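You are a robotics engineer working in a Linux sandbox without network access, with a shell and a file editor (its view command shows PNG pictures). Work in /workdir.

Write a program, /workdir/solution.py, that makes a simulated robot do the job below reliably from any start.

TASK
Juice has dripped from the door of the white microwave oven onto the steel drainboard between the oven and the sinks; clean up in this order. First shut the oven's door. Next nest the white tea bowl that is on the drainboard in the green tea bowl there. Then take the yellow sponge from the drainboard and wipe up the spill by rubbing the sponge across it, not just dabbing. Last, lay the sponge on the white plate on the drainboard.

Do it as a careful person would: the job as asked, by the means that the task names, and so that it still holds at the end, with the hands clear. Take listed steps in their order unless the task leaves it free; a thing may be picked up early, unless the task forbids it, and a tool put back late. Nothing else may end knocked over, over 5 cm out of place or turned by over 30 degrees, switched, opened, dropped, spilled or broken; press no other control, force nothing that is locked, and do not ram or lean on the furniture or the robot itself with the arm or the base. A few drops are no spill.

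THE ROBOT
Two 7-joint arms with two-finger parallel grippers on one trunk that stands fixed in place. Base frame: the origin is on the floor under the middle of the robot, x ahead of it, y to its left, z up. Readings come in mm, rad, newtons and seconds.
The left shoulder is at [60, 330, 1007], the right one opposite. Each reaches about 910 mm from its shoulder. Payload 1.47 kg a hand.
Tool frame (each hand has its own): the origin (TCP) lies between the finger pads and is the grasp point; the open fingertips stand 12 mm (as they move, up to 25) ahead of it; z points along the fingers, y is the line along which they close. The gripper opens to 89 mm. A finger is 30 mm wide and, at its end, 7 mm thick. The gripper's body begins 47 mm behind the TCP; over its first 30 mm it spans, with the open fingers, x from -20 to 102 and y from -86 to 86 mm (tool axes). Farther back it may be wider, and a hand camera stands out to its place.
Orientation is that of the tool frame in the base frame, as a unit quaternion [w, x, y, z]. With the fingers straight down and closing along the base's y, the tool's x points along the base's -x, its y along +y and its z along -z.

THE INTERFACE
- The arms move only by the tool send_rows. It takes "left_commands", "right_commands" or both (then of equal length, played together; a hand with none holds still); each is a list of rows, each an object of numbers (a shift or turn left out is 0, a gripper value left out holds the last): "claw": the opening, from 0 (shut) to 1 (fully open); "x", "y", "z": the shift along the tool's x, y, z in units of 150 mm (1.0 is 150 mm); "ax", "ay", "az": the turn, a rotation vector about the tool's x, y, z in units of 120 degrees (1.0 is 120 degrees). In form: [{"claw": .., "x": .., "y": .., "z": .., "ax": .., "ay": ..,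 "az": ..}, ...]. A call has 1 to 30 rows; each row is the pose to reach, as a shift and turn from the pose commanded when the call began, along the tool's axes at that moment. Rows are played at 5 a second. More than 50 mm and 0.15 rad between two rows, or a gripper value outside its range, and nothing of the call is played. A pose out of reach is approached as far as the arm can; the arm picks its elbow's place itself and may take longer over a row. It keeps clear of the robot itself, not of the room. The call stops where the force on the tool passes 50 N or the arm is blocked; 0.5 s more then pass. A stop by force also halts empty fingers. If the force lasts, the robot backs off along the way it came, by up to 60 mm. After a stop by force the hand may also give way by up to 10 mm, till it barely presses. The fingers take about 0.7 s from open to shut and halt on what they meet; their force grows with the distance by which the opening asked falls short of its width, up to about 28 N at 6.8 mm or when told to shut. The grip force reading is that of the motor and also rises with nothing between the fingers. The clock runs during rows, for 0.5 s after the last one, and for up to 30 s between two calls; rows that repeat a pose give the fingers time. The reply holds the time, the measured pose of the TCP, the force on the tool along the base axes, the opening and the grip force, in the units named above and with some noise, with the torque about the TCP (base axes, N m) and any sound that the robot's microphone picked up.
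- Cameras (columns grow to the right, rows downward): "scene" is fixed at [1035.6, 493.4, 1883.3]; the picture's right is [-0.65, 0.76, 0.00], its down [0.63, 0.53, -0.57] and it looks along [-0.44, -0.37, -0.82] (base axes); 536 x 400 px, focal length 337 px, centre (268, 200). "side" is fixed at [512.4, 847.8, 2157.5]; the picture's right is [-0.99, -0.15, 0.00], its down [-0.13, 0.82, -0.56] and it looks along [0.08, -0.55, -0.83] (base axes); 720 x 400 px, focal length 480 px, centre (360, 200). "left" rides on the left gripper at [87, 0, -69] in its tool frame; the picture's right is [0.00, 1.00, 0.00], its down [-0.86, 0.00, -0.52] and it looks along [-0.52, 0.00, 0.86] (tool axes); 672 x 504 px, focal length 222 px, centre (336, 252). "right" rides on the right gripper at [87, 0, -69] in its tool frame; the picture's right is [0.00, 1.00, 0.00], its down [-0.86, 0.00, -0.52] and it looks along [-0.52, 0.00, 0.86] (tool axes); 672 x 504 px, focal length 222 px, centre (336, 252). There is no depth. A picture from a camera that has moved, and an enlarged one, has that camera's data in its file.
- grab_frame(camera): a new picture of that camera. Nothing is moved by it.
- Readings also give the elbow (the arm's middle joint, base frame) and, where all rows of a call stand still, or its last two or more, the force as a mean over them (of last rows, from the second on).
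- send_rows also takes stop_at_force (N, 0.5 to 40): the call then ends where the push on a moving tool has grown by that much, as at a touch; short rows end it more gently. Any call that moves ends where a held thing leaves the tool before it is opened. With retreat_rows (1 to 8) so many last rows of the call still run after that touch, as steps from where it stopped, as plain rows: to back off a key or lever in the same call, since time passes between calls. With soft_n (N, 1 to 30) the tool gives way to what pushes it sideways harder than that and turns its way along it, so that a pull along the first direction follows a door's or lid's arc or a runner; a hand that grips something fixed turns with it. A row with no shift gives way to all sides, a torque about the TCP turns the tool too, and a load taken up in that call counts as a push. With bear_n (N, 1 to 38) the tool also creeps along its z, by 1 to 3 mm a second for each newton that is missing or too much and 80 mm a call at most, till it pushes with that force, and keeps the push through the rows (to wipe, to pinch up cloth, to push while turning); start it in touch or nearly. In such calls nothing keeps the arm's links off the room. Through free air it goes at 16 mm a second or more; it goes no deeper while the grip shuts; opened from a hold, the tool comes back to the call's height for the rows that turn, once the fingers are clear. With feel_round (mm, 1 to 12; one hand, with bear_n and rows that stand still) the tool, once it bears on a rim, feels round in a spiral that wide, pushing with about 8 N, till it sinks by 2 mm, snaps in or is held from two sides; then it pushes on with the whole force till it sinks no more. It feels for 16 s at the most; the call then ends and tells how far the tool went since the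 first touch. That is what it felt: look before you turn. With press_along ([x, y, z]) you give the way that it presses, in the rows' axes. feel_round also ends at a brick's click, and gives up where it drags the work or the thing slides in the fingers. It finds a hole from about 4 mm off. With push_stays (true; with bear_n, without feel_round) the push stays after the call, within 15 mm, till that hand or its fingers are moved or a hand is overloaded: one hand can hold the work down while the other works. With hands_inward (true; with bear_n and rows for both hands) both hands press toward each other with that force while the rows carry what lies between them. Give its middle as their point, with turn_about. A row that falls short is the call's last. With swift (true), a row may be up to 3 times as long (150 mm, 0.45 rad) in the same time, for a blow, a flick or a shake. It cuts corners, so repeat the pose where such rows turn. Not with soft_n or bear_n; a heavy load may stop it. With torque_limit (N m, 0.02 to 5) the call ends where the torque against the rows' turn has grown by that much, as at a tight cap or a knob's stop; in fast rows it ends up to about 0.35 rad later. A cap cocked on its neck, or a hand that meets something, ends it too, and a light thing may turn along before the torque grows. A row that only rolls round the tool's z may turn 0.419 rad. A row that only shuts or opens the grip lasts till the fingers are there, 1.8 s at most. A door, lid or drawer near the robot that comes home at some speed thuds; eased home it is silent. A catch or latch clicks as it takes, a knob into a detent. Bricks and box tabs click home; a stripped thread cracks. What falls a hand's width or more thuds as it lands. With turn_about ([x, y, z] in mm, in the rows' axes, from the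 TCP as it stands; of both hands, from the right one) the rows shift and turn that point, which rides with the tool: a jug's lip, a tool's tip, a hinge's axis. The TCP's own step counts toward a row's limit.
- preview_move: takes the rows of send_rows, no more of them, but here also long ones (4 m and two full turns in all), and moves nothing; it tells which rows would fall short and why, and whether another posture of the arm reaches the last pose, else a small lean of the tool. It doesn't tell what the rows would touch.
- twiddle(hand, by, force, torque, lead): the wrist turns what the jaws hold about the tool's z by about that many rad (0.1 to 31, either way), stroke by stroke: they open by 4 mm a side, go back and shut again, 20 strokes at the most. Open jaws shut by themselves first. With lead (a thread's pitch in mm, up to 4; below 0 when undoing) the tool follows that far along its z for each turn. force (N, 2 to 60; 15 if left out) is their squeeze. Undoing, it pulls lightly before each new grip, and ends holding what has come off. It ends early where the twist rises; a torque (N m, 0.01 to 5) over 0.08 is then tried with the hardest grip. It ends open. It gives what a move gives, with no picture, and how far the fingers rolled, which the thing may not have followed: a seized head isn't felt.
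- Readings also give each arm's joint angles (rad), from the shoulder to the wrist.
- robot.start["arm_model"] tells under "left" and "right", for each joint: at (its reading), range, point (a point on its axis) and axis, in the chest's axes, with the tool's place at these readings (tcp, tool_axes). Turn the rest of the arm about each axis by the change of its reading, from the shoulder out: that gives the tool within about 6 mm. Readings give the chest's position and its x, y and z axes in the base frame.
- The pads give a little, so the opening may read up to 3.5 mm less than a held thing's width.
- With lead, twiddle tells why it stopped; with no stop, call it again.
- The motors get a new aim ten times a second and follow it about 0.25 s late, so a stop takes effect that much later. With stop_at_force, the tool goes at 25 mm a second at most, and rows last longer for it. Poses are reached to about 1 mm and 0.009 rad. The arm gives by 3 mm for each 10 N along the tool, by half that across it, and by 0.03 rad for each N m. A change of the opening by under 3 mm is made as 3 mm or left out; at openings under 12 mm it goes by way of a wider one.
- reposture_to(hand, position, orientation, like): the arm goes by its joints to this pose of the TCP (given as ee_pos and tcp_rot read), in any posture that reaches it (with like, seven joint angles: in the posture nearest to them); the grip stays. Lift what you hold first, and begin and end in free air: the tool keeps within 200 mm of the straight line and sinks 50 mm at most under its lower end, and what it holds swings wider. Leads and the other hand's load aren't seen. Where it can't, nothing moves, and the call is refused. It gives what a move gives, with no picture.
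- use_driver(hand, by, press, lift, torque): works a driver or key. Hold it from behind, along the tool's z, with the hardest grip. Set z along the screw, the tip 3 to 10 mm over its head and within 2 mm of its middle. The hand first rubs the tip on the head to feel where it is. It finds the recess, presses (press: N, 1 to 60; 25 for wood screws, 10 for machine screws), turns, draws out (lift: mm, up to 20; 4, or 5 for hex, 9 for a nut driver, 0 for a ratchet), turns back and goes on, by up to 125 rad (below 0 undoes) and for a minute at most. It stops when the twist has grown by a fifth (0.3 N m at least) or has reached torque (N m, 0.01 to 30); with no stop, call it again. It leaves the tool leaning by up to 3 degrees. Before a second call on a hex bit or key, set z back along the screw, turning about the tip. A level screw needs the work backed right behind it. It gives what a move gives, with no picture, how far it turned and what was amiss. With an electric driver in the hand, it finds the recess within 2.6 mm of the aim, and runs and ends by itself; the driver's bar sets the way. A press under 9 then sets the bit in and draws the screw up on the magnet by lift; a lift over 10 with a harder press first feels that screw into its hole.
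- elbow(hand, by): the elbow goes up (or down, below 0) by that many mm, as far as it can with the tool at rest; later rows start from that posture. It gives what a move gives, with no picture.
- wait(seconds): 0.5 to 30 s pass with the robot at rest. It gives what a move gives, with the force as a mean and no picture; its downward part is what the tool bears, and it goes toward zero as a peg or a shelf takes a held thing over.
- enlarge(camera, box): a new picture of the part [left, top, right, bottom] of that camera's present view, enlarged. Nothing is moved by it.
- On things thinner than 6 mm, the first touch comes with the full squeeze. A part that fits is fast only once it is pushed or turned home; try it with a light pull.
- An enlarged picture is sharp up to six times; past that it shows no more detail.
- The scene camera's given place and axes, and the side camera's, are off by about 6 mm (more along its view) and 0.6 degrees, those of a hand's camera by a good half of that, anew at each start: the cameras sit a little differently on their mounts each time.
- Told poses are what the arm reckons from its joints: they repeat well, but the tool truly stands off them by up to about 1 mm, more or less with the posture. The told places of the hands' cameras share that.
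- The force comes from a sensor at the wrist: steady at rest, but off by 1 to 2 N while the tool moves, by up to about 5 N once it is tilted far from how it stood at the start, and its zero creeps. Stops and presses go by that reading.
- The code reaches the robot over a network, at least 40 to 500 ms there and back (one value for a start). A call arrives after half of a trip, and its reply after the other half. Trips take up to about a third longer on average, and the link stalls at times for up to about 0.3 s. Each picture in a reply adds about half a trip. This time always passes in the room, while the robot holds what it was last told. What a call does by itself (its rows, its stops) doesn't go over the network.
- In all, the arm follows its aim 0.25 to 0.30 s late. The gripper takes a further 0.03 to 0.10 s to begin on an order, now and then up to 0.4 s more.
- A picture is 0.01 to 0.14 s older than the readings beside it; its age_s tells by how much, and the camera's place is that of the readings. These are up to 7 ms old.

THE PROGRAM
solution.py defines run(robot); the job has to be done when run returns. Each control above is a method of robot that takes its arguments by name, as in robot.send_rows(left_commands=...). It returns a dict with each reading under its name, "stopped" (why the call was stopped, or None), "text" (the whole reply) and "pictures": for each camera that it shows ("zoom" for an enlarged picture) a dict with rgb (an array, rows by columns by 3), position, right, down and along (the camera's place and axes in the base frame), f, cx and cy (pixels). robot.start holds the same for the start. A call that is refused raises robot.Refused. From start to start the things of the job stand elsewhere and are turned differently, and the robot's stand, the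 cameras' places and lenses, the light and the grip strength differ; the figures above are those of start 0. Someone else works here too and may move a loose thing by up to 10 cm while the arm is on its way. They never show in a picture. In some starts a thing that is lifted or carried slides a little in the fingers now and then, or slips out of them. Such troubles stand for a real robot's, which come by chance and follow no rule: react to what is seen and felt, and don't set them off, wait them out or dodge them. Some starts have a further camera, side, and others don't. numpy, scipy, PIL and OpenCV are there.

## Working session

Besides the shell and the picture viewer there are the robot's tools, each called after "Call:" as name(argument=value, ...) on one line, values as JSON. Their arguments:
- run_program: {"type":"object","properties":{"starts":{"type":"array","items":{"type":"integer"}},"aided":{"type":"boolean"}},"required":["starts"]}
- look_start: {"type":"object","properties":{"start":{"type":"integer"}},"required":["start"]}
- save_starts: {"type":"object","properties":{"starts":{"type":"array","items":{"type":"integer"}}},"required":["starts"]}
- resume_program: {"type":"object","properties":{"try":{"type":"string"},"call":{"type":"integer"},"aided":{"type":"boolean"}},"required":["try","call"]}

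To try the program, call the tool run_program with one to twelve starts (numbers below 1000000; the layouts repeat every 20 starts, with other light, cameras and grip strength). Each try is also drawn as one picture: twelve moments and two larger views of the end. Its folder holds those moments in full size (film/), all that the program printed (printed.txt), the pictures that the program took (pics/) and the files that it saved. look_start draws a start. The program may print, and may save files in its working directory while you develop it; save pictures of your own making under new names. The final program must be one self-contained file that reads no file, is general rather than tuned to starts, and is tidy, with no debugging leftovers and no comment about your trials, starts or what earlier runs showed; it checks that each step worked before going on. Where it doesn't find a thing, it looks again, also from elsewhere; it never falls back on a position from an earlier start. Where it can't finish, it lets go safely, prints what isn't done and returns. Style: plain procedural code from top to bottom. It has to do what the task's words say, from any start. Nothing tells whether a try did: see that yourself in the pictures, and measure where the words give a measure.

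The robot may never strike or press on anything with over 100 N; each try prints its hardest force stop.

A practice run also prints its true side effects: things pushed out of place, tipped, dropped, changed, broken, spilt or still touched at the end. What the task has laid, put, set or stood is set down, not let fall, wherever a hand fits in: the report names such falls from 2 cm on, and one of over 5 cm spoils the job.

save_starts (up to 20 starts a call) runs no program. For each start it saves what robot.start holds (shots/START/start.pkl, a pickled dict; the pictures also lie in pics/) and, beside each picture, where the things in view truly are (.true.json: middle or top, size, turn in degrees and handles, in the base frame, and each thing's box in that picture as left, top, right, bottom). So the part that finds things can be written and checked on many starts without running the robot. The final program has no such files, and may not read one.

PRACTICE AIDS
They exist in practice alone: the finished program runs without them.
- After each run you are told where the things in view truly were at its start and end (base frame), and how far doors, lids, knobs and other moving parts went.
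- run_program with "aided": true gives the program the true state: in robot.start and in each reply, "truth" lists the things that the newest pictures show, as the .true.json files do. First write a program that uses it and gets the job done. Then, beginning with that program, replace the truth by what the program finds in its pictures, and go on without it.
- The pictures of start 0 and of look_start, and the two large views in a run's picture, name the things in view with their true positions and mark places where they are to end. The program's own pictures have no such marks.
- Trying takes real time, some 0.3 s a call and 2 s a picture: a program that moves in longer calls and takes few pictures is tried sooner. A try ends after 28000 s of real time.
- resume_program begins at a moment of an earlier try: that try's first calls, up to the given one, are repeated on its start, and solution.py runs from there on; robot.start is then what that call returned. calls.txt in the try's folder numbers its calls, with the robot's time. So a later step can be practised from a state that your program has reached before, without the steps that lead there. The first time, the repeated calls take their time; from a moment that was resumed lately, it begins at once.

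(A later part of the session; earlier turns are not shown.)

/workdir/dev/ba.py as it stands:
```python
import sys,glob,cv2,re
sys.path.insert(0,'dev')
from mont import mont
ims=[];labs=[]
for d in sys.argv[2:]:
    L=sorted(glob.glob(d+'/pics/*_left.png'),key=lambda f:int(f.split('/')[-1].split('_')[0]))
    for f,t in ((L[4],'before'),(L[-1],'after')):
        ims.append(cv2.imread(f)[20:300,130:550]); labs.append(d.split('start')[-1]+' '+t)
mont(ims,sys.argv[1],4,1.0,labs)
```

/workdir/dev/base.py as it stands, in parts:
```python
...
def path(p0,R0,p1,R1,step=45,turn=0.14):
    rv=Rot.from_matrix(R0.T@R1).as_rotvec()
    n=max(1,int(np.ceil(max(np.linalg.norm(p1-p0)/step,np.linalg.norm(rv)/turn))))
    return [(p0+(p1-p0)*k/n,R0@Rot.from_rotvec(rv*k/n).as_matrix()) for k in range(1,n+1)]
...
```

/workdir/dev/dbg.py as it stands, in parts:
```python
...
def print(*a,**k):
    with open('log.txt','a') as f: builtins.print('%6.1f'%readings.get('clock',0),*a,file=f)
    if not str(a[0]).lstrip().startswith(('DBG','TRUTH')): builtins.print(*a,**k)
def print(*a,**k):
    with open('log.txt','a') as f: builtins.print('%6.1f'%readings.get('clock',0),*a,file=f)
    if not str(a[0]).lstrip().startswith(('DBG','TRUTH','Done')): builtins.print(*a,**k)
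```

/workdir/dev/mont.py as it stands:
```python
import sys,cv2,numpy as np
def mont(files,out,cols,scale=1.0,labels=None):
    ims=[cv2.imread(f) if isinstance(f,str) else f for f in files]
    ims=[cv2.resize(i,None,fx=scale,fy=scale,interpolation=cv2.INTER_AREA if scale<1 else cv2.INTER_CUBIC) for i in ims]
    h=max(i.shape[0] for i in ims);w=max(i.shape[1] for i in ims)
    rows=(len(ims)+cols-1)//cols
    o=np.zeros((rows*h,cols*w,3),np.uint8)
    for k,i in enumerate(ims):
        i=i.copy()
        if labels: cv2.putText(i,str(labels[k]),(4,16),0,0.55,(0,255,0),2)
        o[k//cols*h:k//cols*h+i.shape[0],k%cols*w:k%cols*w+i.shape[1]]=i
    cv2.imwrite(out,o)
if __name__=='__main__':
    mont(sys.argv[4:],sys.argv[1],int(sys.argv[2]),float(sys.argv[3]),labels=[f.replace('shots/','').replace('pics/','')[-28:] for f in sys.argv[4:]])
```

View /workdir/dev/ba026.png

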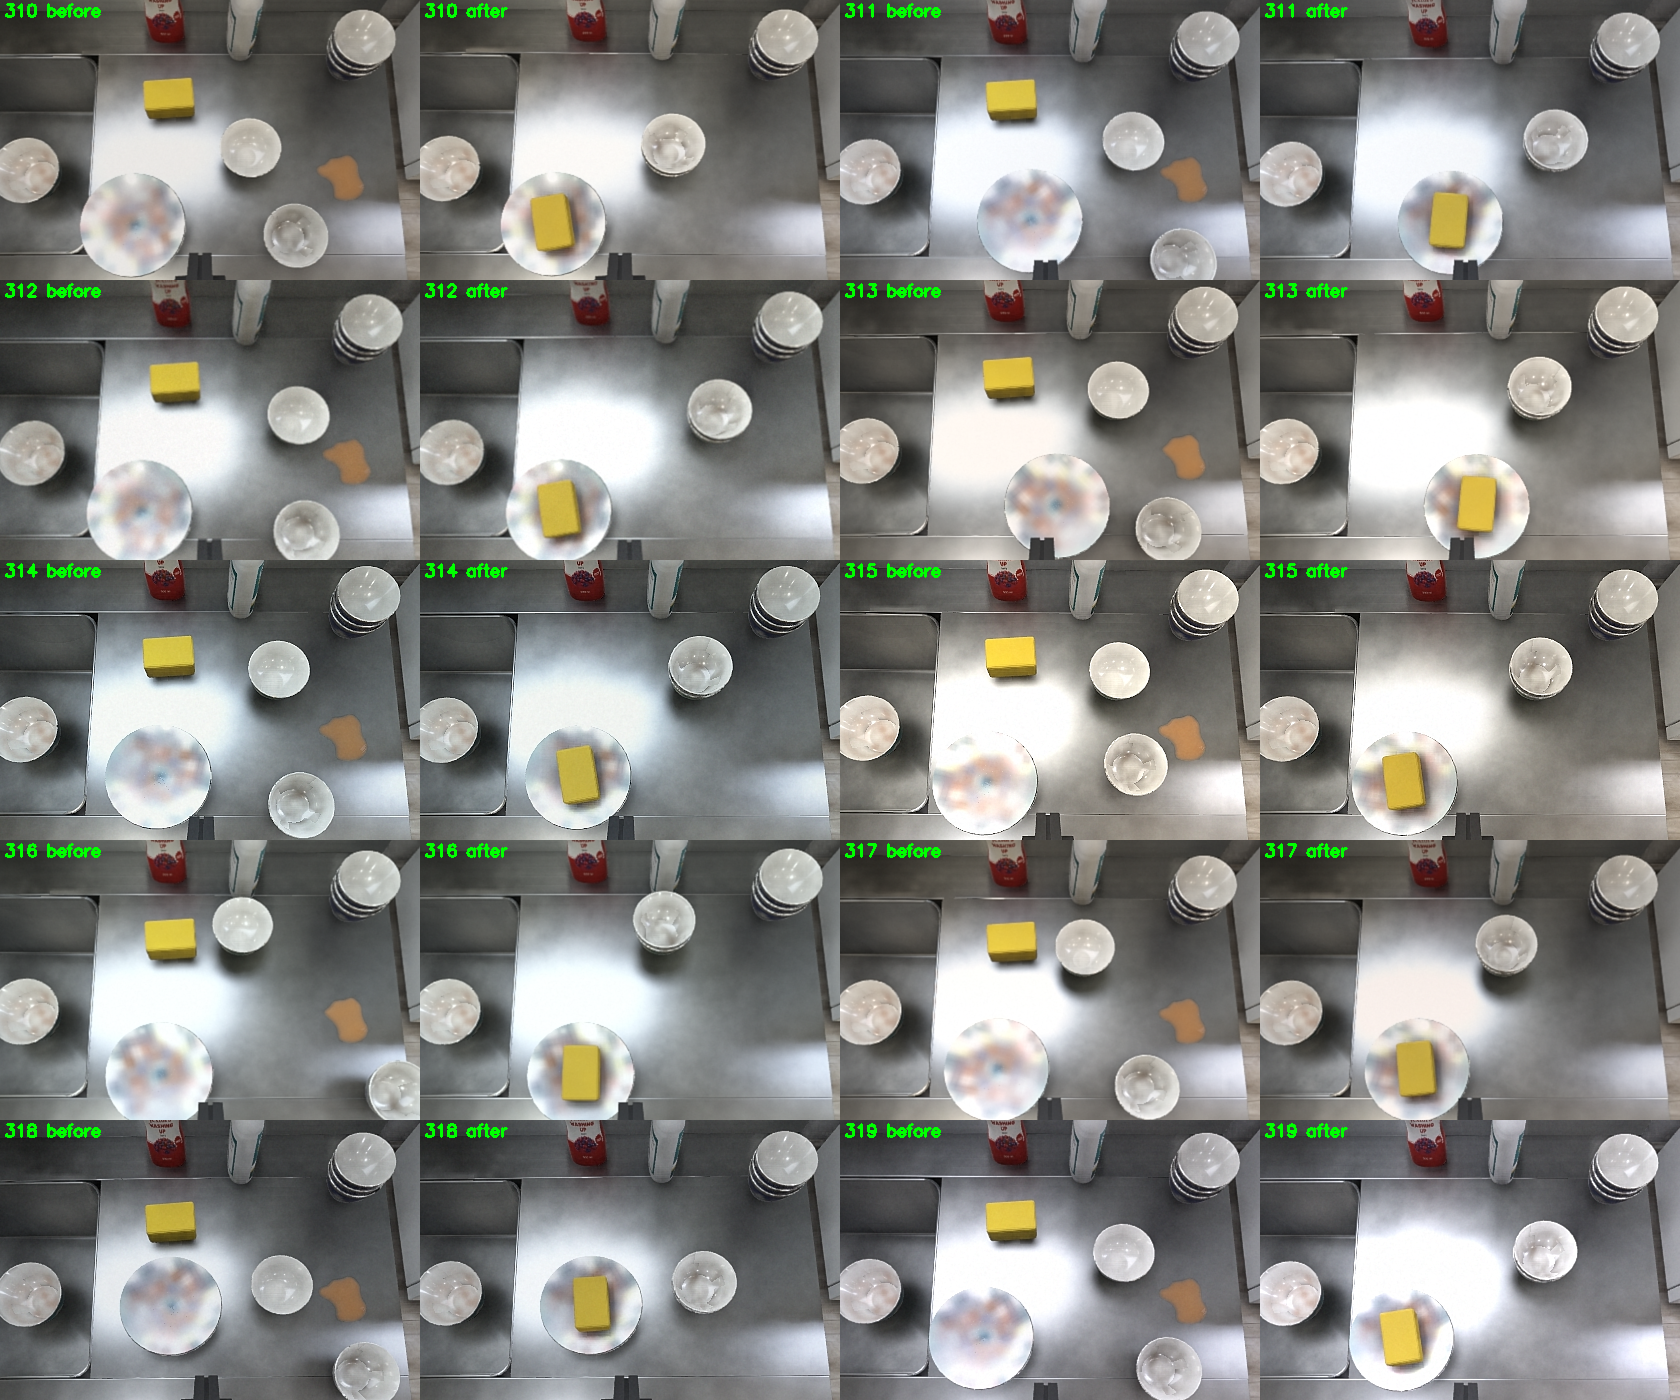

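View /workdir/dev/m1.png

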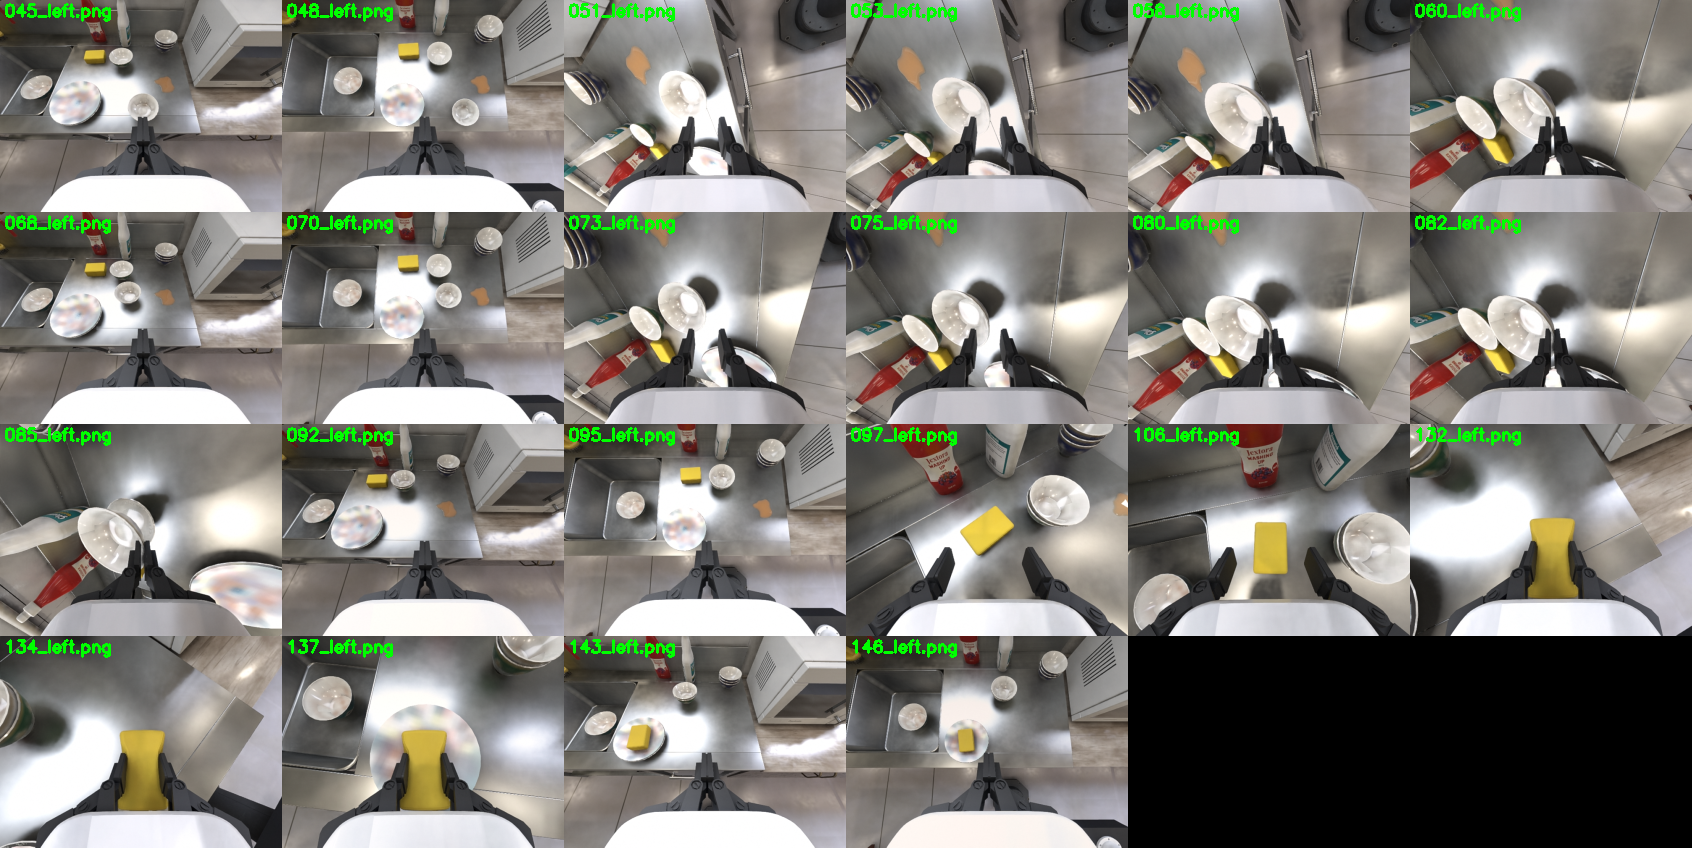

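View /workdir/dev/m2.png

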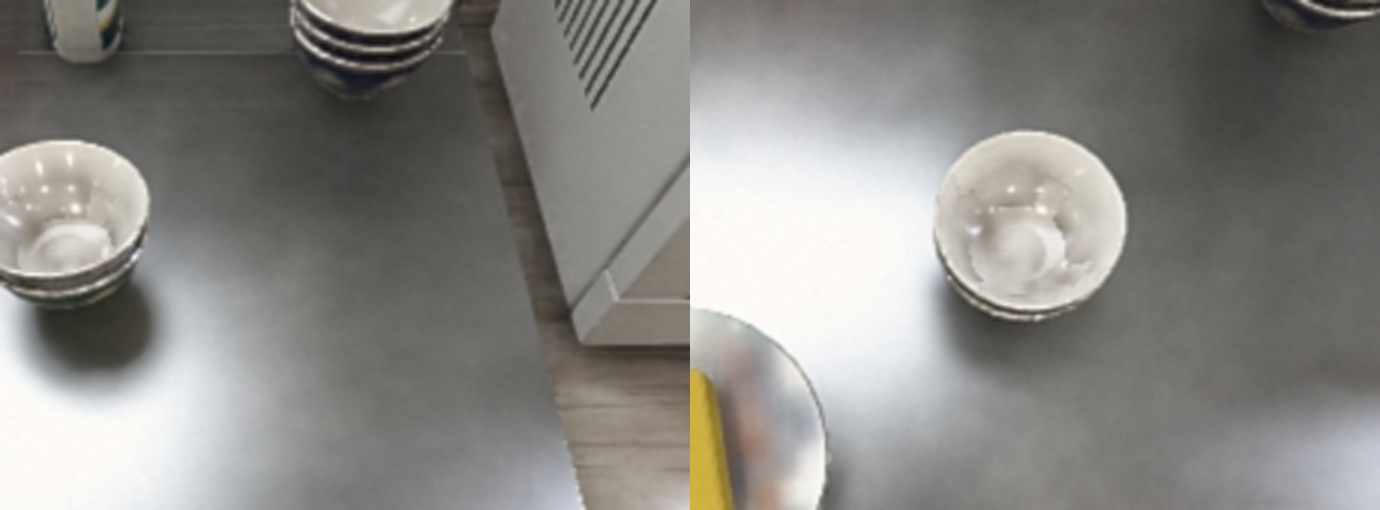

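Call:
run_program(starts=[300,301,302,303,304,305,306,307,308,309])

```text
start 300: the program ran to its end; ended at 182 s after 95 calls; force stops 0; side effects: none; picture: runs/027_start300/film.png
truly, at the start (base frame, mm): microwave door middle [650.0, -253.0, 946.0], turned to 30.0 degrees (shut 0.0, open 100.0); tea bowl middle [573.0, 16.0, 877.0], turned -82.0 degrees; tea bowl middle [888.0, 230.0, 877.0], turned 106.0 degrees; sponge middle [880.0, 420.0, 868.0]; plate middle [613.0, 415.0, 864.0], turned -99.0 degrees; microwave power dial middle [710.0, -499.0, 999.0], turned to 180.0 degrees (shut 0.0, open 180.0); microwave timer dial middle [710.0, -499.0, 902.0], turned to 0.0 degrees (shut 0.0, open 300.0)
truly, at the end (base frame, mm): microwave door middle [738.0, -269.0, 946.0], turned to 0.0 degrees (shut 0.0, open 100.0); tea bowl middle [888.0, 230.0, 891.0], turned -60.0 degrees; tea bowl middle [889.0, 230.0, 877.0], turned 105.0 degrees; sponge middle [614.0, 416.0, 877.0]; plate middle [613.0, 415.0, 864.0], turned -99.0 degrees; microwave power dial middle [710.0, -499.0, 999.0], turned to 180.0 degrees (shut 0.0, open 180.0); microwave timer dial middle [710.0, -499.0, 902.0], turned to 0.0 degrees (shut 0.0, open 300.0)
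truly, parts that move: microwave door turns from 0 (shut) to 100 (open) degrees: 30 at the start, 0 to 30 on the way, 0 at the end; microwave power dial turns from 0 (shut) to 180 (open) degrees: 180 at the start, 180 to 180 on the way, 180 at the end; microwave timer dial turns from 0 (shut) to 300 (open) degrees: 0 at the start, 0 to 0 on the way, 0 at the end; microwave turntable turns from 0 (shut) to 90 (open) degrees: 0 at the start, 0 to 0 on the way, 0 at the end; samovar switch turns from 0 (shut) to 90 (open) degrees: 0 at the start, 0 to 0 on the way, 0 at the end; samovar tap key turns from 0 (shut) to 90 (open) degrees: 0 at the start, 0 to 0 on the way, 0 at the end; glasswasher start button slides from 0 (shut) to 2 (open) mm: -0 at the start, -0 to -0 on the way, -0 at the end; glasswasher program dial turns from 0 (shut) to 240 (open) degrees: 0 at the start, 0 to 0 on the way, 0 at the end
Done: shut the oven's door
Done: nest the tea bowls
Done: wipe up the juice and lay the sponge on the plate

start 301: the program ran to its end; ended at 205 s after 103 calls; force stops 0; side effects: none; picture: runs/027_start301/film.png
truly, at the start (base frame, mm): microwave door middle [650.0, -303.0, 946.0], turned to 30.0 degrees (shut 0.0, open 100.0); tea bowl middle [705.0, 185.0, 877.0], turned 169.0 degrees; tea bowl middle [886.0, 190.0, 877.0], turned 2.0 degrees; sponge middle [880.0, 370.0, 868.0]; plate middle [593.0, 388.0, 864.0], turned -95.0 degrees; microwave power dial middle [710.0, -549.0, 999.0], turned to 180.0 degrees (shut 0.0, open 180.0); microwave timer dial middle [710.0, -549.0, 902.0], turned to 0.0 degrees (shut 0.0, open 300.0)
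truly, at the end (base frame, mm): microwave door middle [738.0, -319.0, 946.0], turned to -0.0 degrees (shut 0.0, open 100.0); tea bowl middle [886.0, 190.0, 889.0], turned 178.0 degrees; tea bowl middle [886.0, 190.0, 877.0], turned 3.0 degrees; sponge middle [593.0, 386.0, 877.0]; plate middle [593.0, 388.0, 864.0], turned -95.0 degrees; microwave power dial middle [710.0, -549.0, 999.0], turned to 180.0 degrees (shut 0.0, open 180.0)
truly, parts that move: microwave door turns from 0 (shut) to 100 (open) degrees: 30 at the start, -0 to 30 on the way, -0 at the end; microwave power dial turns from 0 (shut) to 180 (open) degrees: 180 at the start, 180 to 180 on the way, 180 at the end; microwave timer dial turns from 0 (shut) to 300 (open) degrees: 0 at the start, 0 to 0 on the way, 0 at the end; microwave turntable turns from 0 (shut) to 90 (open) degrees: 0 at the start, 0 to 0 on the way, 0 at the end; samovar switch turns from 0 (shut) to 90 (open) degrees: 0 at the start, 0 to 0 on the way, 0 at the end; samovar tap key turns from 0 (shut) to 90 (open) degrees: 0 at the start, 0 to 0 on the way, 0 at the end; glasswasher start button slides from 0 (shut) to 2 (open) mm: -0 at the start, -0 to -0 on the way, -0 at the end; spray bottle trigger turns from 0 (shut) to 20 (open) degrees: -0 at the start, -0 to -0 on the way, -0 at the end
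Done: shut the oven's door
Done: nest the tea bowls
Done: wipe up the juice and lay the sponge on the plate

start 302: the program ran to its end; ended at 197 s after 97 calls; force stops 0; side effects: none; picture: runs/027_start302/film.png
truly, at the start (base frame, mm): microwave door middle [650.0, -353.0, 946.0], turned to 30.0 degrees (shut 0.0, open 100.0); tea bowl middle [539.0, -65.0, 877.0], turned -173.0 degrees; tea bowl middle [830.0, 110.0, 877.0], turned -102.0 degrees; sponge middle [880.0, 320.0, 868.0]; plate middle [679.0, 356.0, 864.0], turned 4.0 degrees; microwave power dial middle [710.0, -599.0, 999.0], turned to 180.0 degrees (shut 0.0, open 180.0)
truly, at the end (base frame, mm): microwave door middle [738.0, -369.0, 946.0], turned to 0.0 degrees (shut 0.0, open 100.0); tea bowl middle [828.0, 109.0, 891.0], turned -147.0 degrees; tea bowl middle [830.0, 110.0, 877.0], turned -101.0 degrees; sponge middle [680.0, 355.0, 877.0]; plate middle [679.0, 356.0, 864.0], turned 4.0 degrees; microwave power dial middle [710.0, -599.0, 999.0], turned to 180.0 degrees (shut 0.0, open 180.0)
truly, parts that move: microwave door turns from 0 (shut) to 100 (open) degrees: 30 at the start, 0 to 30 on the way, 0 at the end; microwave power dial turns from 0 (shut) to 180 (open) degrees: 180 at the start, 180 to 180 on the way, 180 at the end; microwave timer dial turns from 0 (shut) to 300 (open) degrees: 0 at the start, 0 to 0 on the way, 0 at the end; microwave turntable turns from 0 (shut) to 90 (open) degrees: 0 at the start, 0 to 0 on the way, 0 at the end; samovar switch turns from 0 (shut) to 90 (open) degrees: 0 at the start, 0 to 0 on the way, 0 at the end; samovar tap key turns from 0 (shut) to 90 (open) degrees: 0 at the start, 0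 to 0 on the way, 0 at the end; glasswasher start button slides from 0 (shut) to 2 (open) mm: -0 at the start, -0 to -0 on the way, -0 at the end; glasswasher program dial turns from 0 (shut) to 240 (open) degrees: 0 at the start, 0 to 0 on the way, 0 at the end
Done: shut the oven's door
Done: nest the tea bowls
Done: wipe up the juice and lay the sponge on the plate

start 303: the program ran to its end; ended at 189 s after 97 calls; force stops 0; side effects: none; picture: runs/027_start303/film.png
truly, at the start (base frame, mm): microwave door middle [650.0, -403.0, 946.0], turned to 30.0 degrees (shut 0.0, open 100.0); tea bowl middle [582.0, -114.0, 877.0], turned 83.0 degrees; tea bowl middle [780.0, 96.0, 877.0], turned -125.0 degrees; sponge middle [880.0, 270.0, 868.0]; plate middle [623.0, 329.0, 864.0], turned -35.0 degrees; microwave power dial middle [710.0, -649.0, 999.0], turned to 180.0 degrees (shut 0.0, open 180.0)
truly, at the end (base frame, mm): microwave door middle [738.0, -419.0, 946.0], turned to 0.0 degrees (shut 0.0, open 100.0); tea bowl middle [778.0, 95.0, 892.0], turned 107.0 degrees; tea bowl middle [780.0, 96.0, 877.0], turned -125.0 degrees; sponge middle [622.0, 329.0, 877.0]; plate middle [623.0, 329.0, 864.0], turned -35.0 degrees; microwave power dial middle [710.0, -649.0, 999.0], turned to 180.0 degrees (shut 0.0, open 180.0)
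truly, parts that move: microwave door turns from 0 (shut) to 100 (open) degrees: 30 at the start, 0 to 30 on the way, 0 at the end; microwave power dial turns from 0 (shut) to 180 (open) degrees: 180 at the start, 180 to 180 on the way, 180 at the end; water heater switch turns from 0 (shut) to 90 (open) degrees: 0 at the start, 0 to 0 on the way, 0 at the end; microwave timer dial turns from 0 (shut) to 300 (open) degrees: 0 at the start, 0 to 0 on the way, 0 at the end; microwave turntable turns from 0 (shut) to 90 (open) degrees: 0 at the start, 0 to 0 on the way, 0 at the end; samovar switch turns from 0 (shut) to 90 (open) degrees: 0 at the start, 0 to 0 on the way, 0 at the end; samovar tap key turns from 0 (shut) to 90 (open) degrees: 0 at the start, 0 to 0 on the way, 0 at the end; glasswasher start button slides from 0 (shut) to 2 (open) mm: -0 at the start, -0 to -0 on the way, -0 at the end
Done: shut the oven's door
Done: nest the tea bowls
Done: wipe up the juice and lay the sponge on the plate

start 304: the program ran to its end; ended at 190 s after 99 calls; force stops 0; side effects: none; picture: runs/027_start304/film.png
truly, at the start (base frame, mm): microwave door middle [650.0, -303.0, 946.0], turned to 30.0 degrees (shut 0.0, open 100.0); tea bowl middle [570.0, -10.0, 877.0], turned 40.0 degrees; tea bowl middle [830.0, 160.0, 877.0], turned -102.0 degrees; sponge middle [880.0, 370.0, 868.0]; plate middle [617.0, 459.0, 864.0], turned -1.0 degrees; microwave power dial middle [710.0, -549.0, 999.0], turned to 180.0 degrees (shut 0.0, open 180.0)
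truly, at the end (base frame, mm): microwave door middle [738.0, -319.0, 946.0], turned to -0.0 degrees (shut 0.0, open 100.0); tea bowl middle [829.0, 160.0, 891.0], turned 63.0 degrees; tea bowl middle [830.0, 160.0, 877.0], turned -102.0 degrees; sponge middle [618.0, 459.0, 877.0]; plate middle [617.0, 459.0, 864.0], turned -1.0 degrees; microwave power dial middle [710.0, -549.0, 999.0], turned to 180.0 degrees (shut 0.0, open 180.0)
truly, parts that move: microwave door turns from 0 (shut) to 100 (open) degrees: 30 at the start, 0 to 30 on the way, -0 at the end; microwave power dial turns from 0 (shut) to 180 (open) degrees: 180 at the start, 180 to 180 on the way, 180 at the end; microwave timer dial turns from 0 (shut) to 300 (open) degrees: 0 at the start, 0 to 0 on the way, 0 at the end; microwave turntable turns from 0 (shut) to 90 (open) degrees: 0 at the start, 0 to 0 on the way, 0 at the end; samovar switch turns from 0 (shut) to 90 (open) degrees: 0 at the start, 0 to 0 on the way, 0 at the end; samovar tap key turns from 0 (shut) to 90 (open) degrees: 0 at the start, 0 to 0 on the way, 0 at the end; glasswasher start button slides from 0 (shut) to 2 (open) mm: -0 at the start, -0 to -0 on the way, -0 at the end; glasswasher program dial turns from 0 (shut) to 240 (open) degrees: 0 at the start, 0 to 0 on the way, 0 at the end
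Done: shut the oven's door
Done: nest the tea bowls
Done: wipe up the juice and lay the sponge on the plate

start 305: the program ran to its end; ended at 197 s after 101 calls; force stops 0; side effects: none; picture: runs/027_start305/film.png
truly, at the start (base frame, mm): microwave door middle [650.0, -353.0, 946.0], turned to 30.0 degrees (shut 0.0, open 100.0); tea bowl middle [661.0, 132.0, 877.0], turned -16.0 degrees; tea bowl middle [830.0, 110.0, 877.0], turned -102.0 degrees; sponge middle [880.0, 320.0, 868.0]; plate middle [635.0, 366.0, 864.0], turned 78.0 degrees
truly, at the end (base frame, mm): microwave door middle [738.0, -369.0, 946.0], turned to -0.0 degrees (shut 0.0, open 100.0); tea bowl middle [827.0, 111.0, 892.0], turned -15.0 degrees; tea bowl middle [830.0, 110.0, 877.0], turned -103.0 degrees; sponge middle [634.0, 365.0, 877.0]; plate middle [635.0, 366.0, 864.0], turned 78.0 degrees; microwave power dial middle [710.0, -599.0, 999.0], turned to 180.0 degrees (shut 0.0, open 180.0)
truly, parts that move: microwave door turns from 0 (shut) to 100 (open) degrees: 30 at the start, -0 to 30 on the way, -0 at the end; microwave power dial turns from 0 (shut) to 180 (open) degrees: 180 at the start, 180 to 180 on the way, 180 at the end; water heater switch turns from 0 (shut) to 90 (open) degrees: 0 at the start, 0 to 0 on the way, 0 at the end; microwave timer dial turns from 0 (shut) to 300 (open) degrees: 0 at the start, 0 to 0 on the way, 0 at the end; microwave turntable turns from 0 (shut) to 90 (open) degrees: 0 at the start, 0 to 0 on the way, 0 at the end; samovar switch turns from 0 (shut) to 90 (open) degrees: 0 at the start, 0 to 0 on the way, 0 at the end; samovar tap key turns from 0 (shut) to 90 (open) degrees: 0 at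 the start, 0 to 0 on the way, 0 at the end; glasswasher start button slides from 0 (shut) to 2 (open) mm: -0 at the start, -0 to -0 on the way, -0 at the end
Done: shut the oven's door
Done: nest the tea bowls
Done: wipe up the juice and lay the sponge on the plate

start 306: the program ran to its end; ended at 183 s after 96 calls; force stops 0; side effects: none; picture: runs/027_start306/film.png
truly, at the start (base frame, mm): microwave door middle [650.0, -253.0, 946.0], turned to 30.0 degrees (shut 0.0, open 100.0); tea bowl middle [591.0, 155.0, 877.0], turned 111.0 degrees; tea bowl middle [807.0, 297.0, 877.0], turned -2.0 degrees; sponge middle [880.0, 420.0, 868.0]; plate middle [621.0, 423.0, 864.0], turned -91.0 degrees; microwave power dial middle [710.0, -499.0, 999.0], turned to 180.0 degrees (shut 0.0, open 180.0); samovar tap key middle [770.0, -780.0, 1053.0], turned to 0.0 degrees (shut 0.0, open 90.0); microwave timer dial middle [710.0, -499.0, 902.0], turned to 0.0 degrees (shut 0.0, open 300.0); filled tea ball middle [540.0, -930.0, 837.0], turned 180.0 degrees; samovar drip tray middle [690.0, -780.0, 811.0], turned -90.0 degrees; samovar switch middle [804.0, -713.0, 857.0], turned to 0.0 degrees (shut 0.0, open 90.0)
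truly, at the end (base frame, mm): microwave door middle [738.0, -269.0, 946.0], turned to -0.0 degrees (shut 0.0, open 100.0); tea bowl middle [806.0, 296.0, 891.0], turned 123.0 degrees; tea bowl middle [807.0, 297.0, 877.0], turned -2.0 degrees; sponge middle [621.0, 422.0, 877.0]; plate middle [621.0, 423.0, 864.0], turned -91.0 degrees; microwave power dial middle [710.0, -499.0, 999.0], turned to 180.0 degrees (shut 0.0, open 180.0); microwave timer dial middle [710.0, -499.0, 902.0], turned to 0.0 degrees (shut 0.0, open 300.0)
truly, parts that move: microwave door turns from 0 (shut) to 100 (open) degrees: 30 at the start, -0 to 30 on the way, -0 at the end; microwave power dial turns from 0 (shut) to 180 (open) degrees: 180 at the start, 180 to 180 on the way, 180 at the end; samovar tap key turns from 0 (shut) to 90 (open) degrees: 0 at the start, 0 to 0 on the way, 0 at the end; microwave timer dial turns from 0 (shut) to 300 (open) degrees: 0 at the start, 0 to 0 on the way, 0 at the end; samovar switch turns from 0 (shut) to 90 (open) degrees: 0 at the start, 0 to 0 on the way, 0 at the end; microwave turntable turns from 0 (shut) to 90 (open) degrees: 0 at the start, 0 to 0 on the way, 0 at the end; glasswasher start button slides from 0 (shut) to 2 (open) mm: -0 at the start, -0 to -0 on the way, -0 at the end; glasswasher program dial turns from 0 (shut) to 240 (open) degrees: 0 at the start, 0 to 0 on the way, 0 at the end
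Done: shut the oven's door
Done: nest the tea bowls
Done: wipe up the juice and lay the sponge on the plate

start 307: the program ran to its end; ended at 202 s after 100 calls; force stops 0; side effects: none; picture: runs/027_start307/film.png
truly, at the start (base frame, mm): microwave door middle [650.0, -253.0, 946.0], turned to 30.0 degrees (shut 0.0, open 100.0); tea bowl middle [614.0, 175.0, 877.0], turned 76.0 degrees; tea bowl middle [893.0, 223.0, 877.0], turned -76.0 degrees; sponge middle [880.0, 420.0, 868.0]; plate middle [696.0, 468.0, 864.0], turned -172.0 degrees; microwave power dial middle [710.0, -499.0, 999.0], turned to 180.0 degrees (shut 0.0, open 180.0); microwave timer dial middle [710.0, -499.0, 902.0], turned to 0.0 degrees (shut 0.0, open 300.0); filled tea ball middle [540.0, -930.0, 837.0], turned 180.0 degrees; samovar drip tray middle [690.0, -780.0, 811.0], turned -90.0 degrees; samovar switch middle [804.0, -713.0, 857.0], turned to 0.0 degrees (shut 0.0, open 90.0)
truly, at the end (base frame, mm): microwave door middle [738.0, -269.0, 946.0], turned to -0.0 degrees (shut 0.0, open 100.0); tea bowl middle [892.0, 223.0, 891.0], turned 85.0 degrees; tea bowl middle [893.0, 223.0, 877.0], turned -76.0 degrees; sponge middle [697.0, 469.0, 877.0]; plate middle [696.0, 468.0, 864.0], turned -172.0 degrees; microwave power dial middle [710.0, -499.0, 999.0], turned to 180.0 degrees (shut 0.0, open 180.0); microwave timer dial middle [710.0, -499.0, 902.0], turned to 0.0 degrees (shut 0.0, open 300.0)
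truly, parts that move: microwave door turns from 0 (shut) to 100 (open) degrees: 30 at the start, -0 to 30 on the way, -0 at the end; microwave power dial turns from 0 (shut) to 180 (open) degrees: 180 at the start, 180 to 180 on the way, 180 at the end; microwave timer dial turns from 0 (shut) to 300 (open) degrees: 0 at the start, 0 to 0 on the way, 0 at the end; samovar switch turns from 0 (shut) to 90 (open) degrees: 0 at the start, 0 to 0 on the way, 0 at the end; microwave turntable turns from 0 (shut) to 90 (open) degrees: 0 at the start, 0 to 0 on the way, 0 at the end; samovar tap key turns from 0 (shut) to 90 (open) degrees: 0 at the start, 0 to 0 on the way, 0 at the end; glasswasher start button slides from 0 (shut) to 2 (open) mm: -0 at the start, -0 to -0 on the way, -0 at the end; glasswasher program dial turns from 0 (shut) to 240 (open) degrees: 0 at the start, 0 to 0 on the way, 0 at the end
Done: shut the oven's door
Done: nest the tea bowls
Done: wipe up the juice and lay the sponge on the plate

start 308: the program ran to its end; ended at 200 s after 103 calls; force stops 0; side effects: none; picture: runs/027_start308/film.png
truly, at the start (base frame, mm): microwave door middle [650.0, -353.0, 946.0], turned to 30.0 degrees (shut 0.0, open 100.0); tea bowl middle [597.0, 80.0, 877.0], turned 47.0 degrees; tea bowl middle [799.0, 94.0, 877.0], turned 107.0 degrees; sponge middle [880.0, 320.0, 868.0]; plate middle [659.0, 351.0, 864.0], turned -152.0 degrees; microwave power dial middle [710.0, -599.0, 999.0], turned to 180.0 degrees (shut 0.0, open 180.0); microwave timer dial middle [710.0, -599.0, 902.0], turned to 0.0 degrees (shut 0.0, open 300.0)
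truly, at the end (base frame, mm): microwave door middle [738.0, -369.0, 946.0], turned to -0.0 degrees (shut 0.0, open 100.0); tea bowl middle [797.0, 95.0, 891.0], turned 60.0 degrees; tea bowl middle [799.0, 94.0, 877.0], turned 107.0 degrees; sponge middle [659.0, 349.0, 877.0]; plate middle [659.0, 351.0, 864.0], turned -152.0 degrees; microwave power dial middle [710.0, -599.0, 999.0], turned to 180.0 degrees (shut 0.0, open 180.0)
truly, parts that move: microwave door turns from 0 (shut) to 100 (open) degrees: 30 at the start, -0 to 30 on the way, -0 at the end; microwave power dial turns from 0 (shut) to 180 (open) degrees: 180 at the start, 180 to 180 on the way, 180 at the end; microwave timer dial turns from 0 (shut) to 300 (open) degrees: 0 at the start, 0 to 0 on the way, 0 at the end; microwave turntable turns from 0 (shut) to 90 (open) degrees: 0 at the start, 0 to 0 on the way, 0 at the end; samovar switch turns from 0 (shut) to 90 (open) degrees: 0 at the start, 0 to 0 on the way, 0 at the end; samovar tap key turns from 0 (shut) to 90 (open) degrees: 0 at the start, 0 to 0 on the way, 0 at the end; glasswasher start button slides from 0 (shut) to 2 (open) mm: -0 at the start, -0 to -0 on the way, -0 at the end; glasswasher program dial turns from 0 (shut) to 240 (open) degrees: 0 at the start, 0 to 0 on the way, 0 at the end
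Done: shut the oven's door
Done: nest the tea bowls
Done: wipe up the juice and lay the sponge on the plate

start 309: the program ran to its end; ended at 178 s after 96 calls; force stops 0; side effects: none; picture: runs/027_start309/film.png
truly, at the start (base frame, mm): microwave door middle [650.0, -303.0, 946.0], turned to 30.0 degrees (shut 0.0, open 100.0); tea bowl middle [537.0, 171.0, 877.0], turned -94.0 degrees; tea bowl middle [714.0, 188.0, 877.0], turned -23.0 degrees; sponge middle [880.0, 370.0, 868.0]; plate middle [603.0, 409.0, 864.0], turned -82.0 degrees; microwave power dial middle [710.0, -549.0, 999.0], turned to 180.0 degrees (shut 0.0, open 180.0)
truly, at the end (base frame, mm): microwave door middle [738.0, -319.0, 946.0], turned to -0.0 degrees (shut 0.0, open 100.0); tea bowl middle [713.0, 188.0, 889.0], turned -94.0 degrees; tea bowl middle [714.0, 188.0, 877.0], turned -23.0 degrees; sponge middle [603.0, 408.0, 877.0]; plate middle [603.0, 409.0, 864.0], turned -82.0 degrees; microwave power dial middle [710.0, -549.0, 999.0], turned to 180.0 degrees (shut 0.0, open 180.0)
truly, parts that move: microwave door turns from 0 (shut) to 100 (open) degrees: 30 at the start, -0 to 30 on the way, -0 at the end; microwave power dial turns from 0 (shut) to 180 (open) degrees: 180 at the start, 180 to 180 on the way, 180 at the end; microwave timer dial turns from 0 (shut) to 300 (open) degrees: 0 at the start, 0 to 0 on the way, 0 at the end; microwave turntable turns from 0 (shut) to 90 (open) degrees: 0 at the start, 0 to 0 on the way, 0 at the end; samovar switch turns from 0 (shut) to 90 (open) degrees: 0 at the start, 0 to 0 on the way, 0 at the end; samovar tap key turns from 0 (shut) to 90 (open) degrees: 0 at the start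, 0 to 0 on the way, 0 at the end; glasswasher start button slides from 0 (shut) to 2 (open) mm: -0 at the start, -0 to -0 on the way, -0 at the end; glasswasher program dial turns from 0 (shut) to 240 (open) degrees: 0 at the start, 0 to 0 on the way, 0 at the end
Done: shut the oven's door
Done: nest the tea bowls
Done: wipe up the juice and lay the sponge on the plate
```

```bash
cd /workdir && cmp solution.py dev/final_v3.py && cmp solution.py runs/027_start300/solution.py && cmp solution.py runs/026_start310/solution.py && echo same; python3 dev/ba.py dev/ba027.png runs/027_start30*; python3 - <<'EOF'
import sys,glob;sys.path.insert(0,'dev')
from mont import mont
import cv2
ims=[];labs=[]
for d in sorted(glob.glob('runs/027_start30*')):
    L=sorted(glob.glob(d+'/pics/*_left.png'),key=lambda f:int(f.split('/')[-1].split('_')[0]))
    ims.append(cv2.imread(L[-2])[90:230,240:400]); labs.append(d[-3:]); print(d,len(L))
mont(ims,'dev/m2.png',5,2.1,labs)
EOF
```

```text
same
runs/027_start300 18
runs/027_start301 20
runs/027_start302 18
runs/027_start303 18
runs/027_start304 18
runs/027_start305 18
runs/027_start306 18
runs/027_start307 21
runs/027_start308 20
runs/027_start309 18
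```

View /workdir/dev/ba027.png

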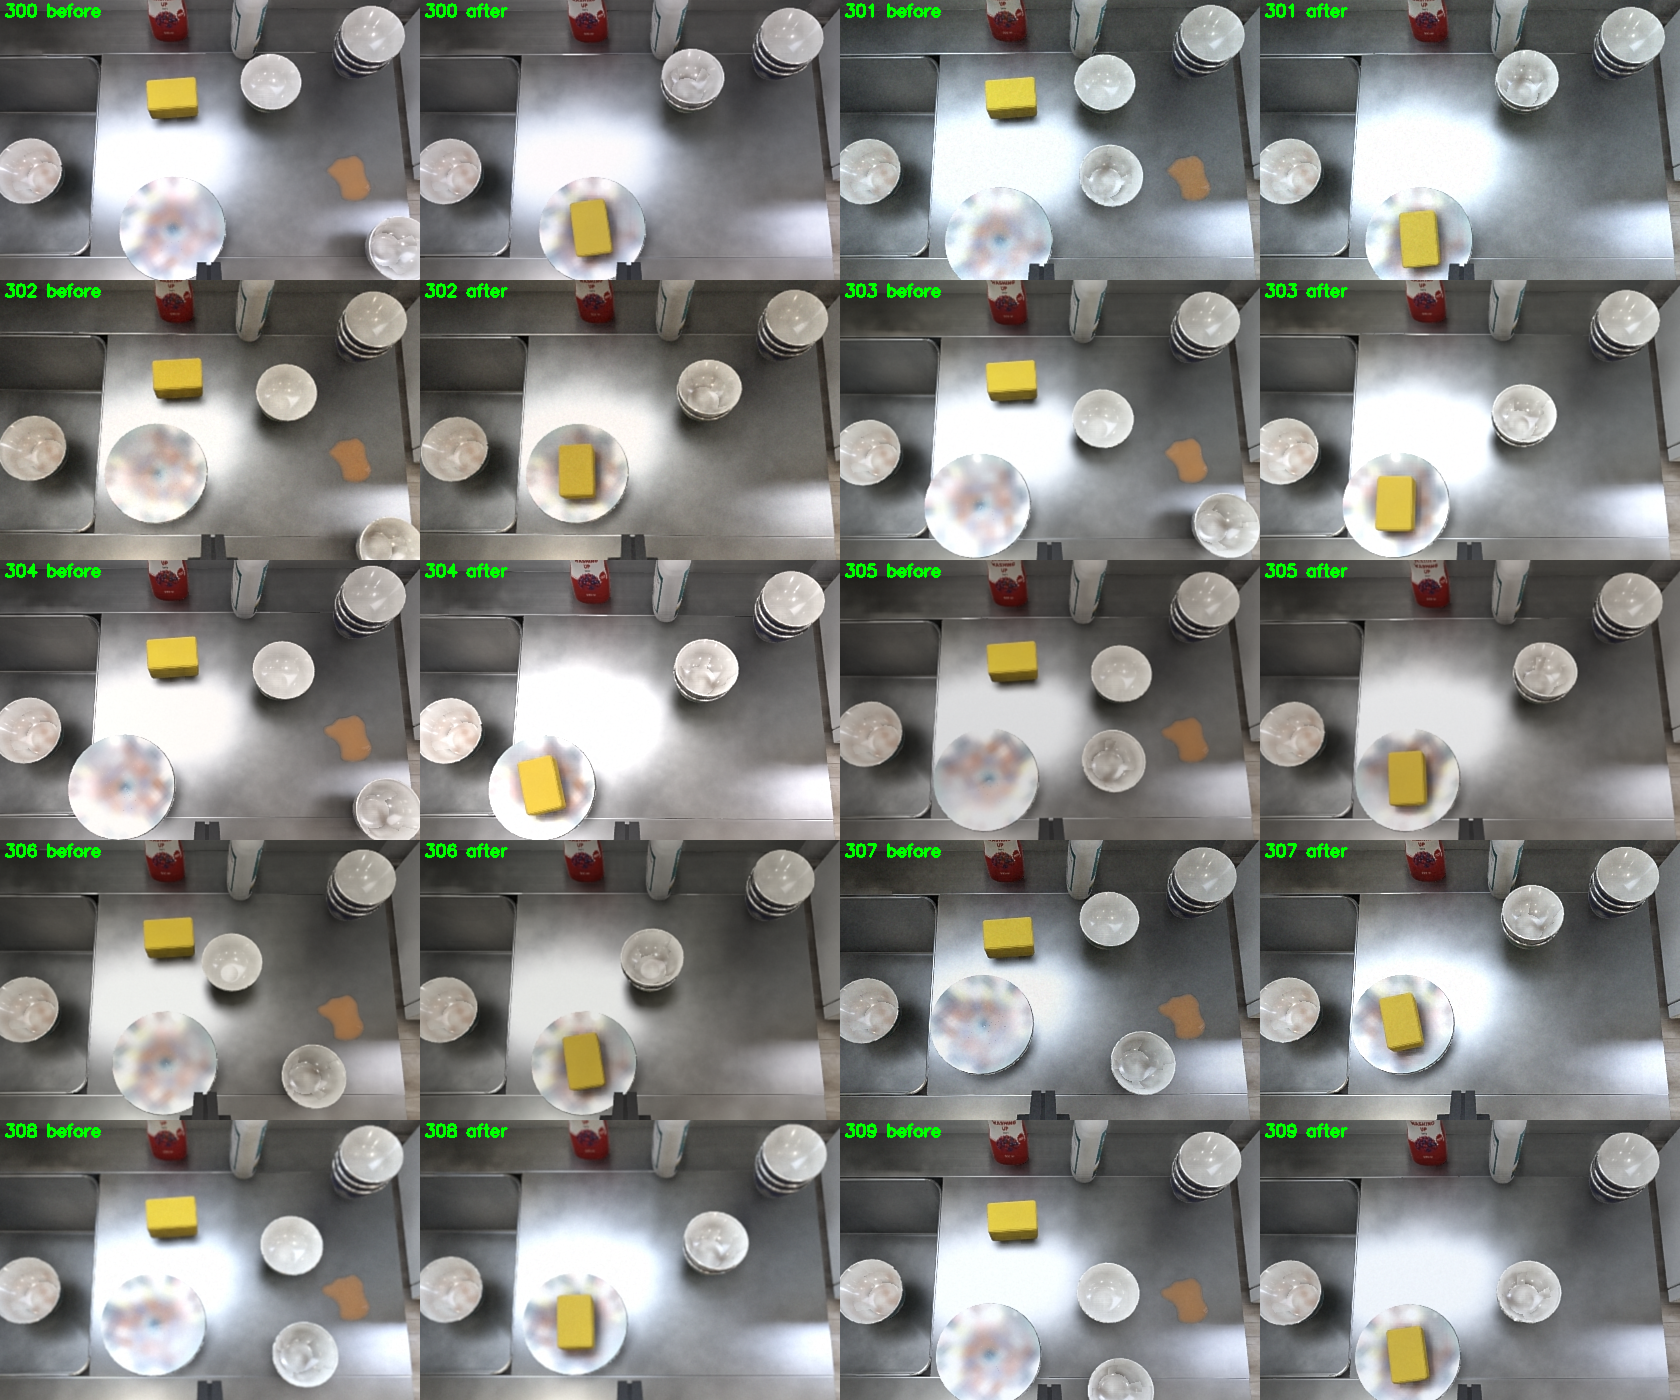

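View /workdir/dev/m2.png

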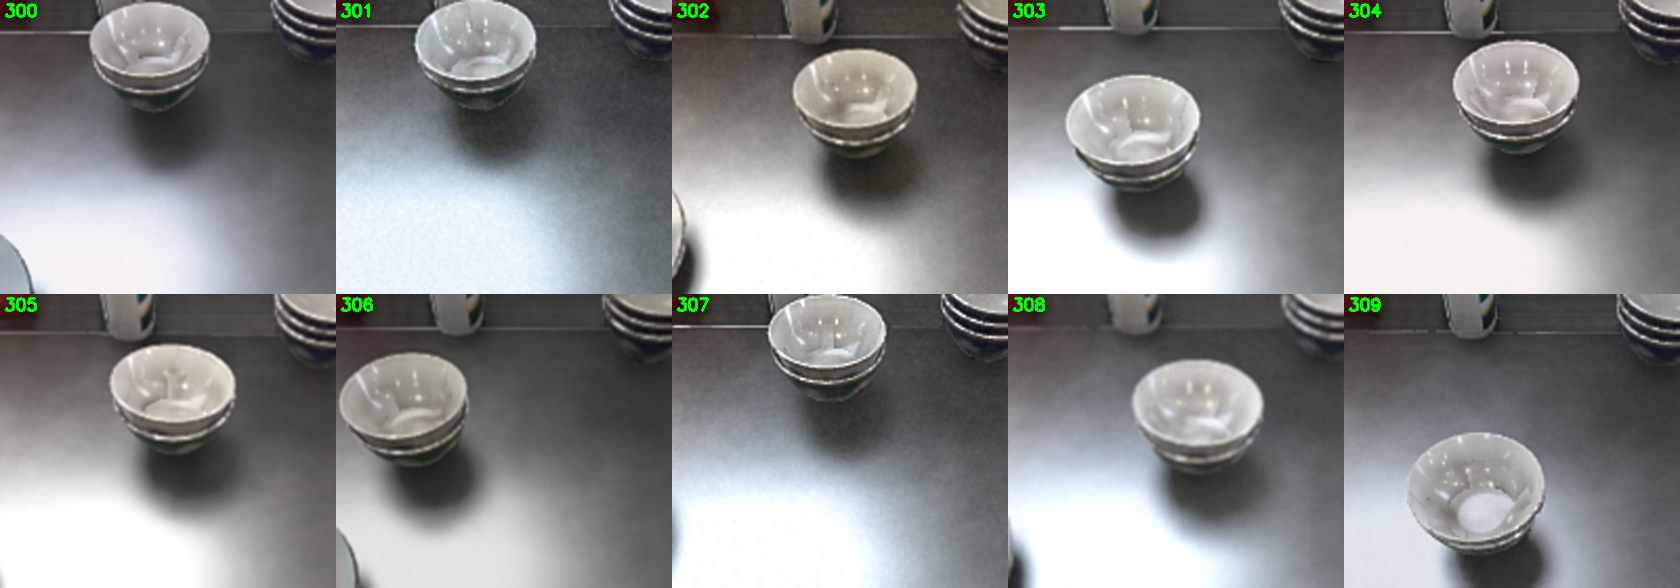

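```bash
cd /workdir && python3 dev/lint.py; grep -n "#" solution.py; grep -n "print(\|import \|open(\|truth\|DBG\|sleep" solution.py; grep -n -i -E "trial|earlier|practice|start [0-9]" solution.py; tail -45 solution.py
```

```text
undefined set()
[]
11:# Measures of the kitchen's things.
15:BOARD_FROM_HINGE = np.array([[-235.0, 45.0], [255.0, 668.0]])  # clear steel, short of the sink and the bottles
21:# Measures of the robot.
25:EASY_SPAN, LONGEST_SPAN = (215.0, 638.0), 643.0  # from the shoulder to the wrist
26:WRIST_BEHIND, WRIST_ASIDE = 247.0, 76.0  # from the TCP to the wrist
28:# Choices of the method.
29:TRAVEL_Z = 985.0  # at this height the empty hand passes over everything on the drainboard
34:NIB_ABOVE_FLOOR = 11.0  # of the fingertips' lower corners in a grip on the sponge
35:# Views of the oven: x, y, z and tilt.
37:# Pairs of views of the drainboard: x, y from the board's middle, z, heading and tilt.
49:# ---------------------------------------------------------------- geometry
89:# ---------------------------------------------------------------- moving
214:# ---------------------------------------------------------------- room to move
291:# ---------------------------------------------------------------- pictures
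328:    rgb = np.clip(rgb / np.median(rgb[middling] / light[middling, None], axis=0), 0, 1)  # without the colour cast
451:# ---------------------------------------------------------------- finding the oven
502:# ---------------------------------------------------------------- finding bowls and the plate
570:# ---------------------------------------------------------------- finding the sponge and the spill
661:# ---------------------------------------------------------------- step 1: the door
711:# ---------------------------------------------------------------- looking over the drainboard
827:# ---------------------------------------------------------------- step 2: the bowls
1003:# ---------------------------------------------------------------- steps 3 and 4: the sponge
1246:# ---------------------------------------------------------------- the job
6:import cv2
7:import numpy as np
8:from scipy import ndimage, optimize
9:from scipy.spatial.transform import Rotation
1260:            print(f"The {hand} hand could not be taken clear: {reason}")
1268:        print(f"Beginning the step again: {reason}")
1283:            print("Done:", to_do.pop(0))
1285:        print(f"Not done: {'; '.join(to_do)} ({reason})")
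            return
    raise Unfinished("the sponge could not be brought to the juice and then to the plate")


# ---------------------------------------------------------------- the job

def let_go(robot, kitchen):
    """Set down what the left hand still holds, and take both hands clear."""
    for hand in ("left", "right"):
        try:
            if hand == "left" and holds_bowl():
                lower(robot, RIM_Z)
                release_bowl(robot)
            elif hand == "left" and holds_sponge():
                release_sponge(robot, kitchen)
            if np.linalg.norm(pose(hand)[0] - PARKED[hand]) > 20:
                park(robot, hand)
        except (Unfinished, robot.Refused) as reason:
            print(f"The {hand} hand could not be taken clear: {reason}")


def attempt(robot, kitchen, step):
    """Do a step; if it breaks off, take the hands clear and begin it once more."""
    try:
        step(robot, kitchen)
    except (Unfinished, robot.Refused) as reason:
        print(f"Beginning the step again: {reason}")
        let_go(robot, kitchen)
        step(robot, kitchen)


def run(robot):
    note(robot.start)
    kitchen = dict.fromkeys(("oven", "white", "green", "bare green", "plate", "sponge", "spill", "juice"))
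    kitchen.update(others=[], nested=False)
    to_do = ["shut the oven's door", "nest the tea bowls", "wipe up the juice and lay the sponge on the plate"]
    try:
        calibrate(robot, "right")
        calibrate(robot, "left")
        for step in (shut_door, nest_bowls, wipe_and_lay):
            attempt(robot, kitchen, step)
            print("Done:", to_do.pop(0))
    except (Unfinished, robot.Refused) as reason:
        print(f"Not done: {'; '.join(to_do)} ({reason})")
    let_go(robot, kitchen)
```

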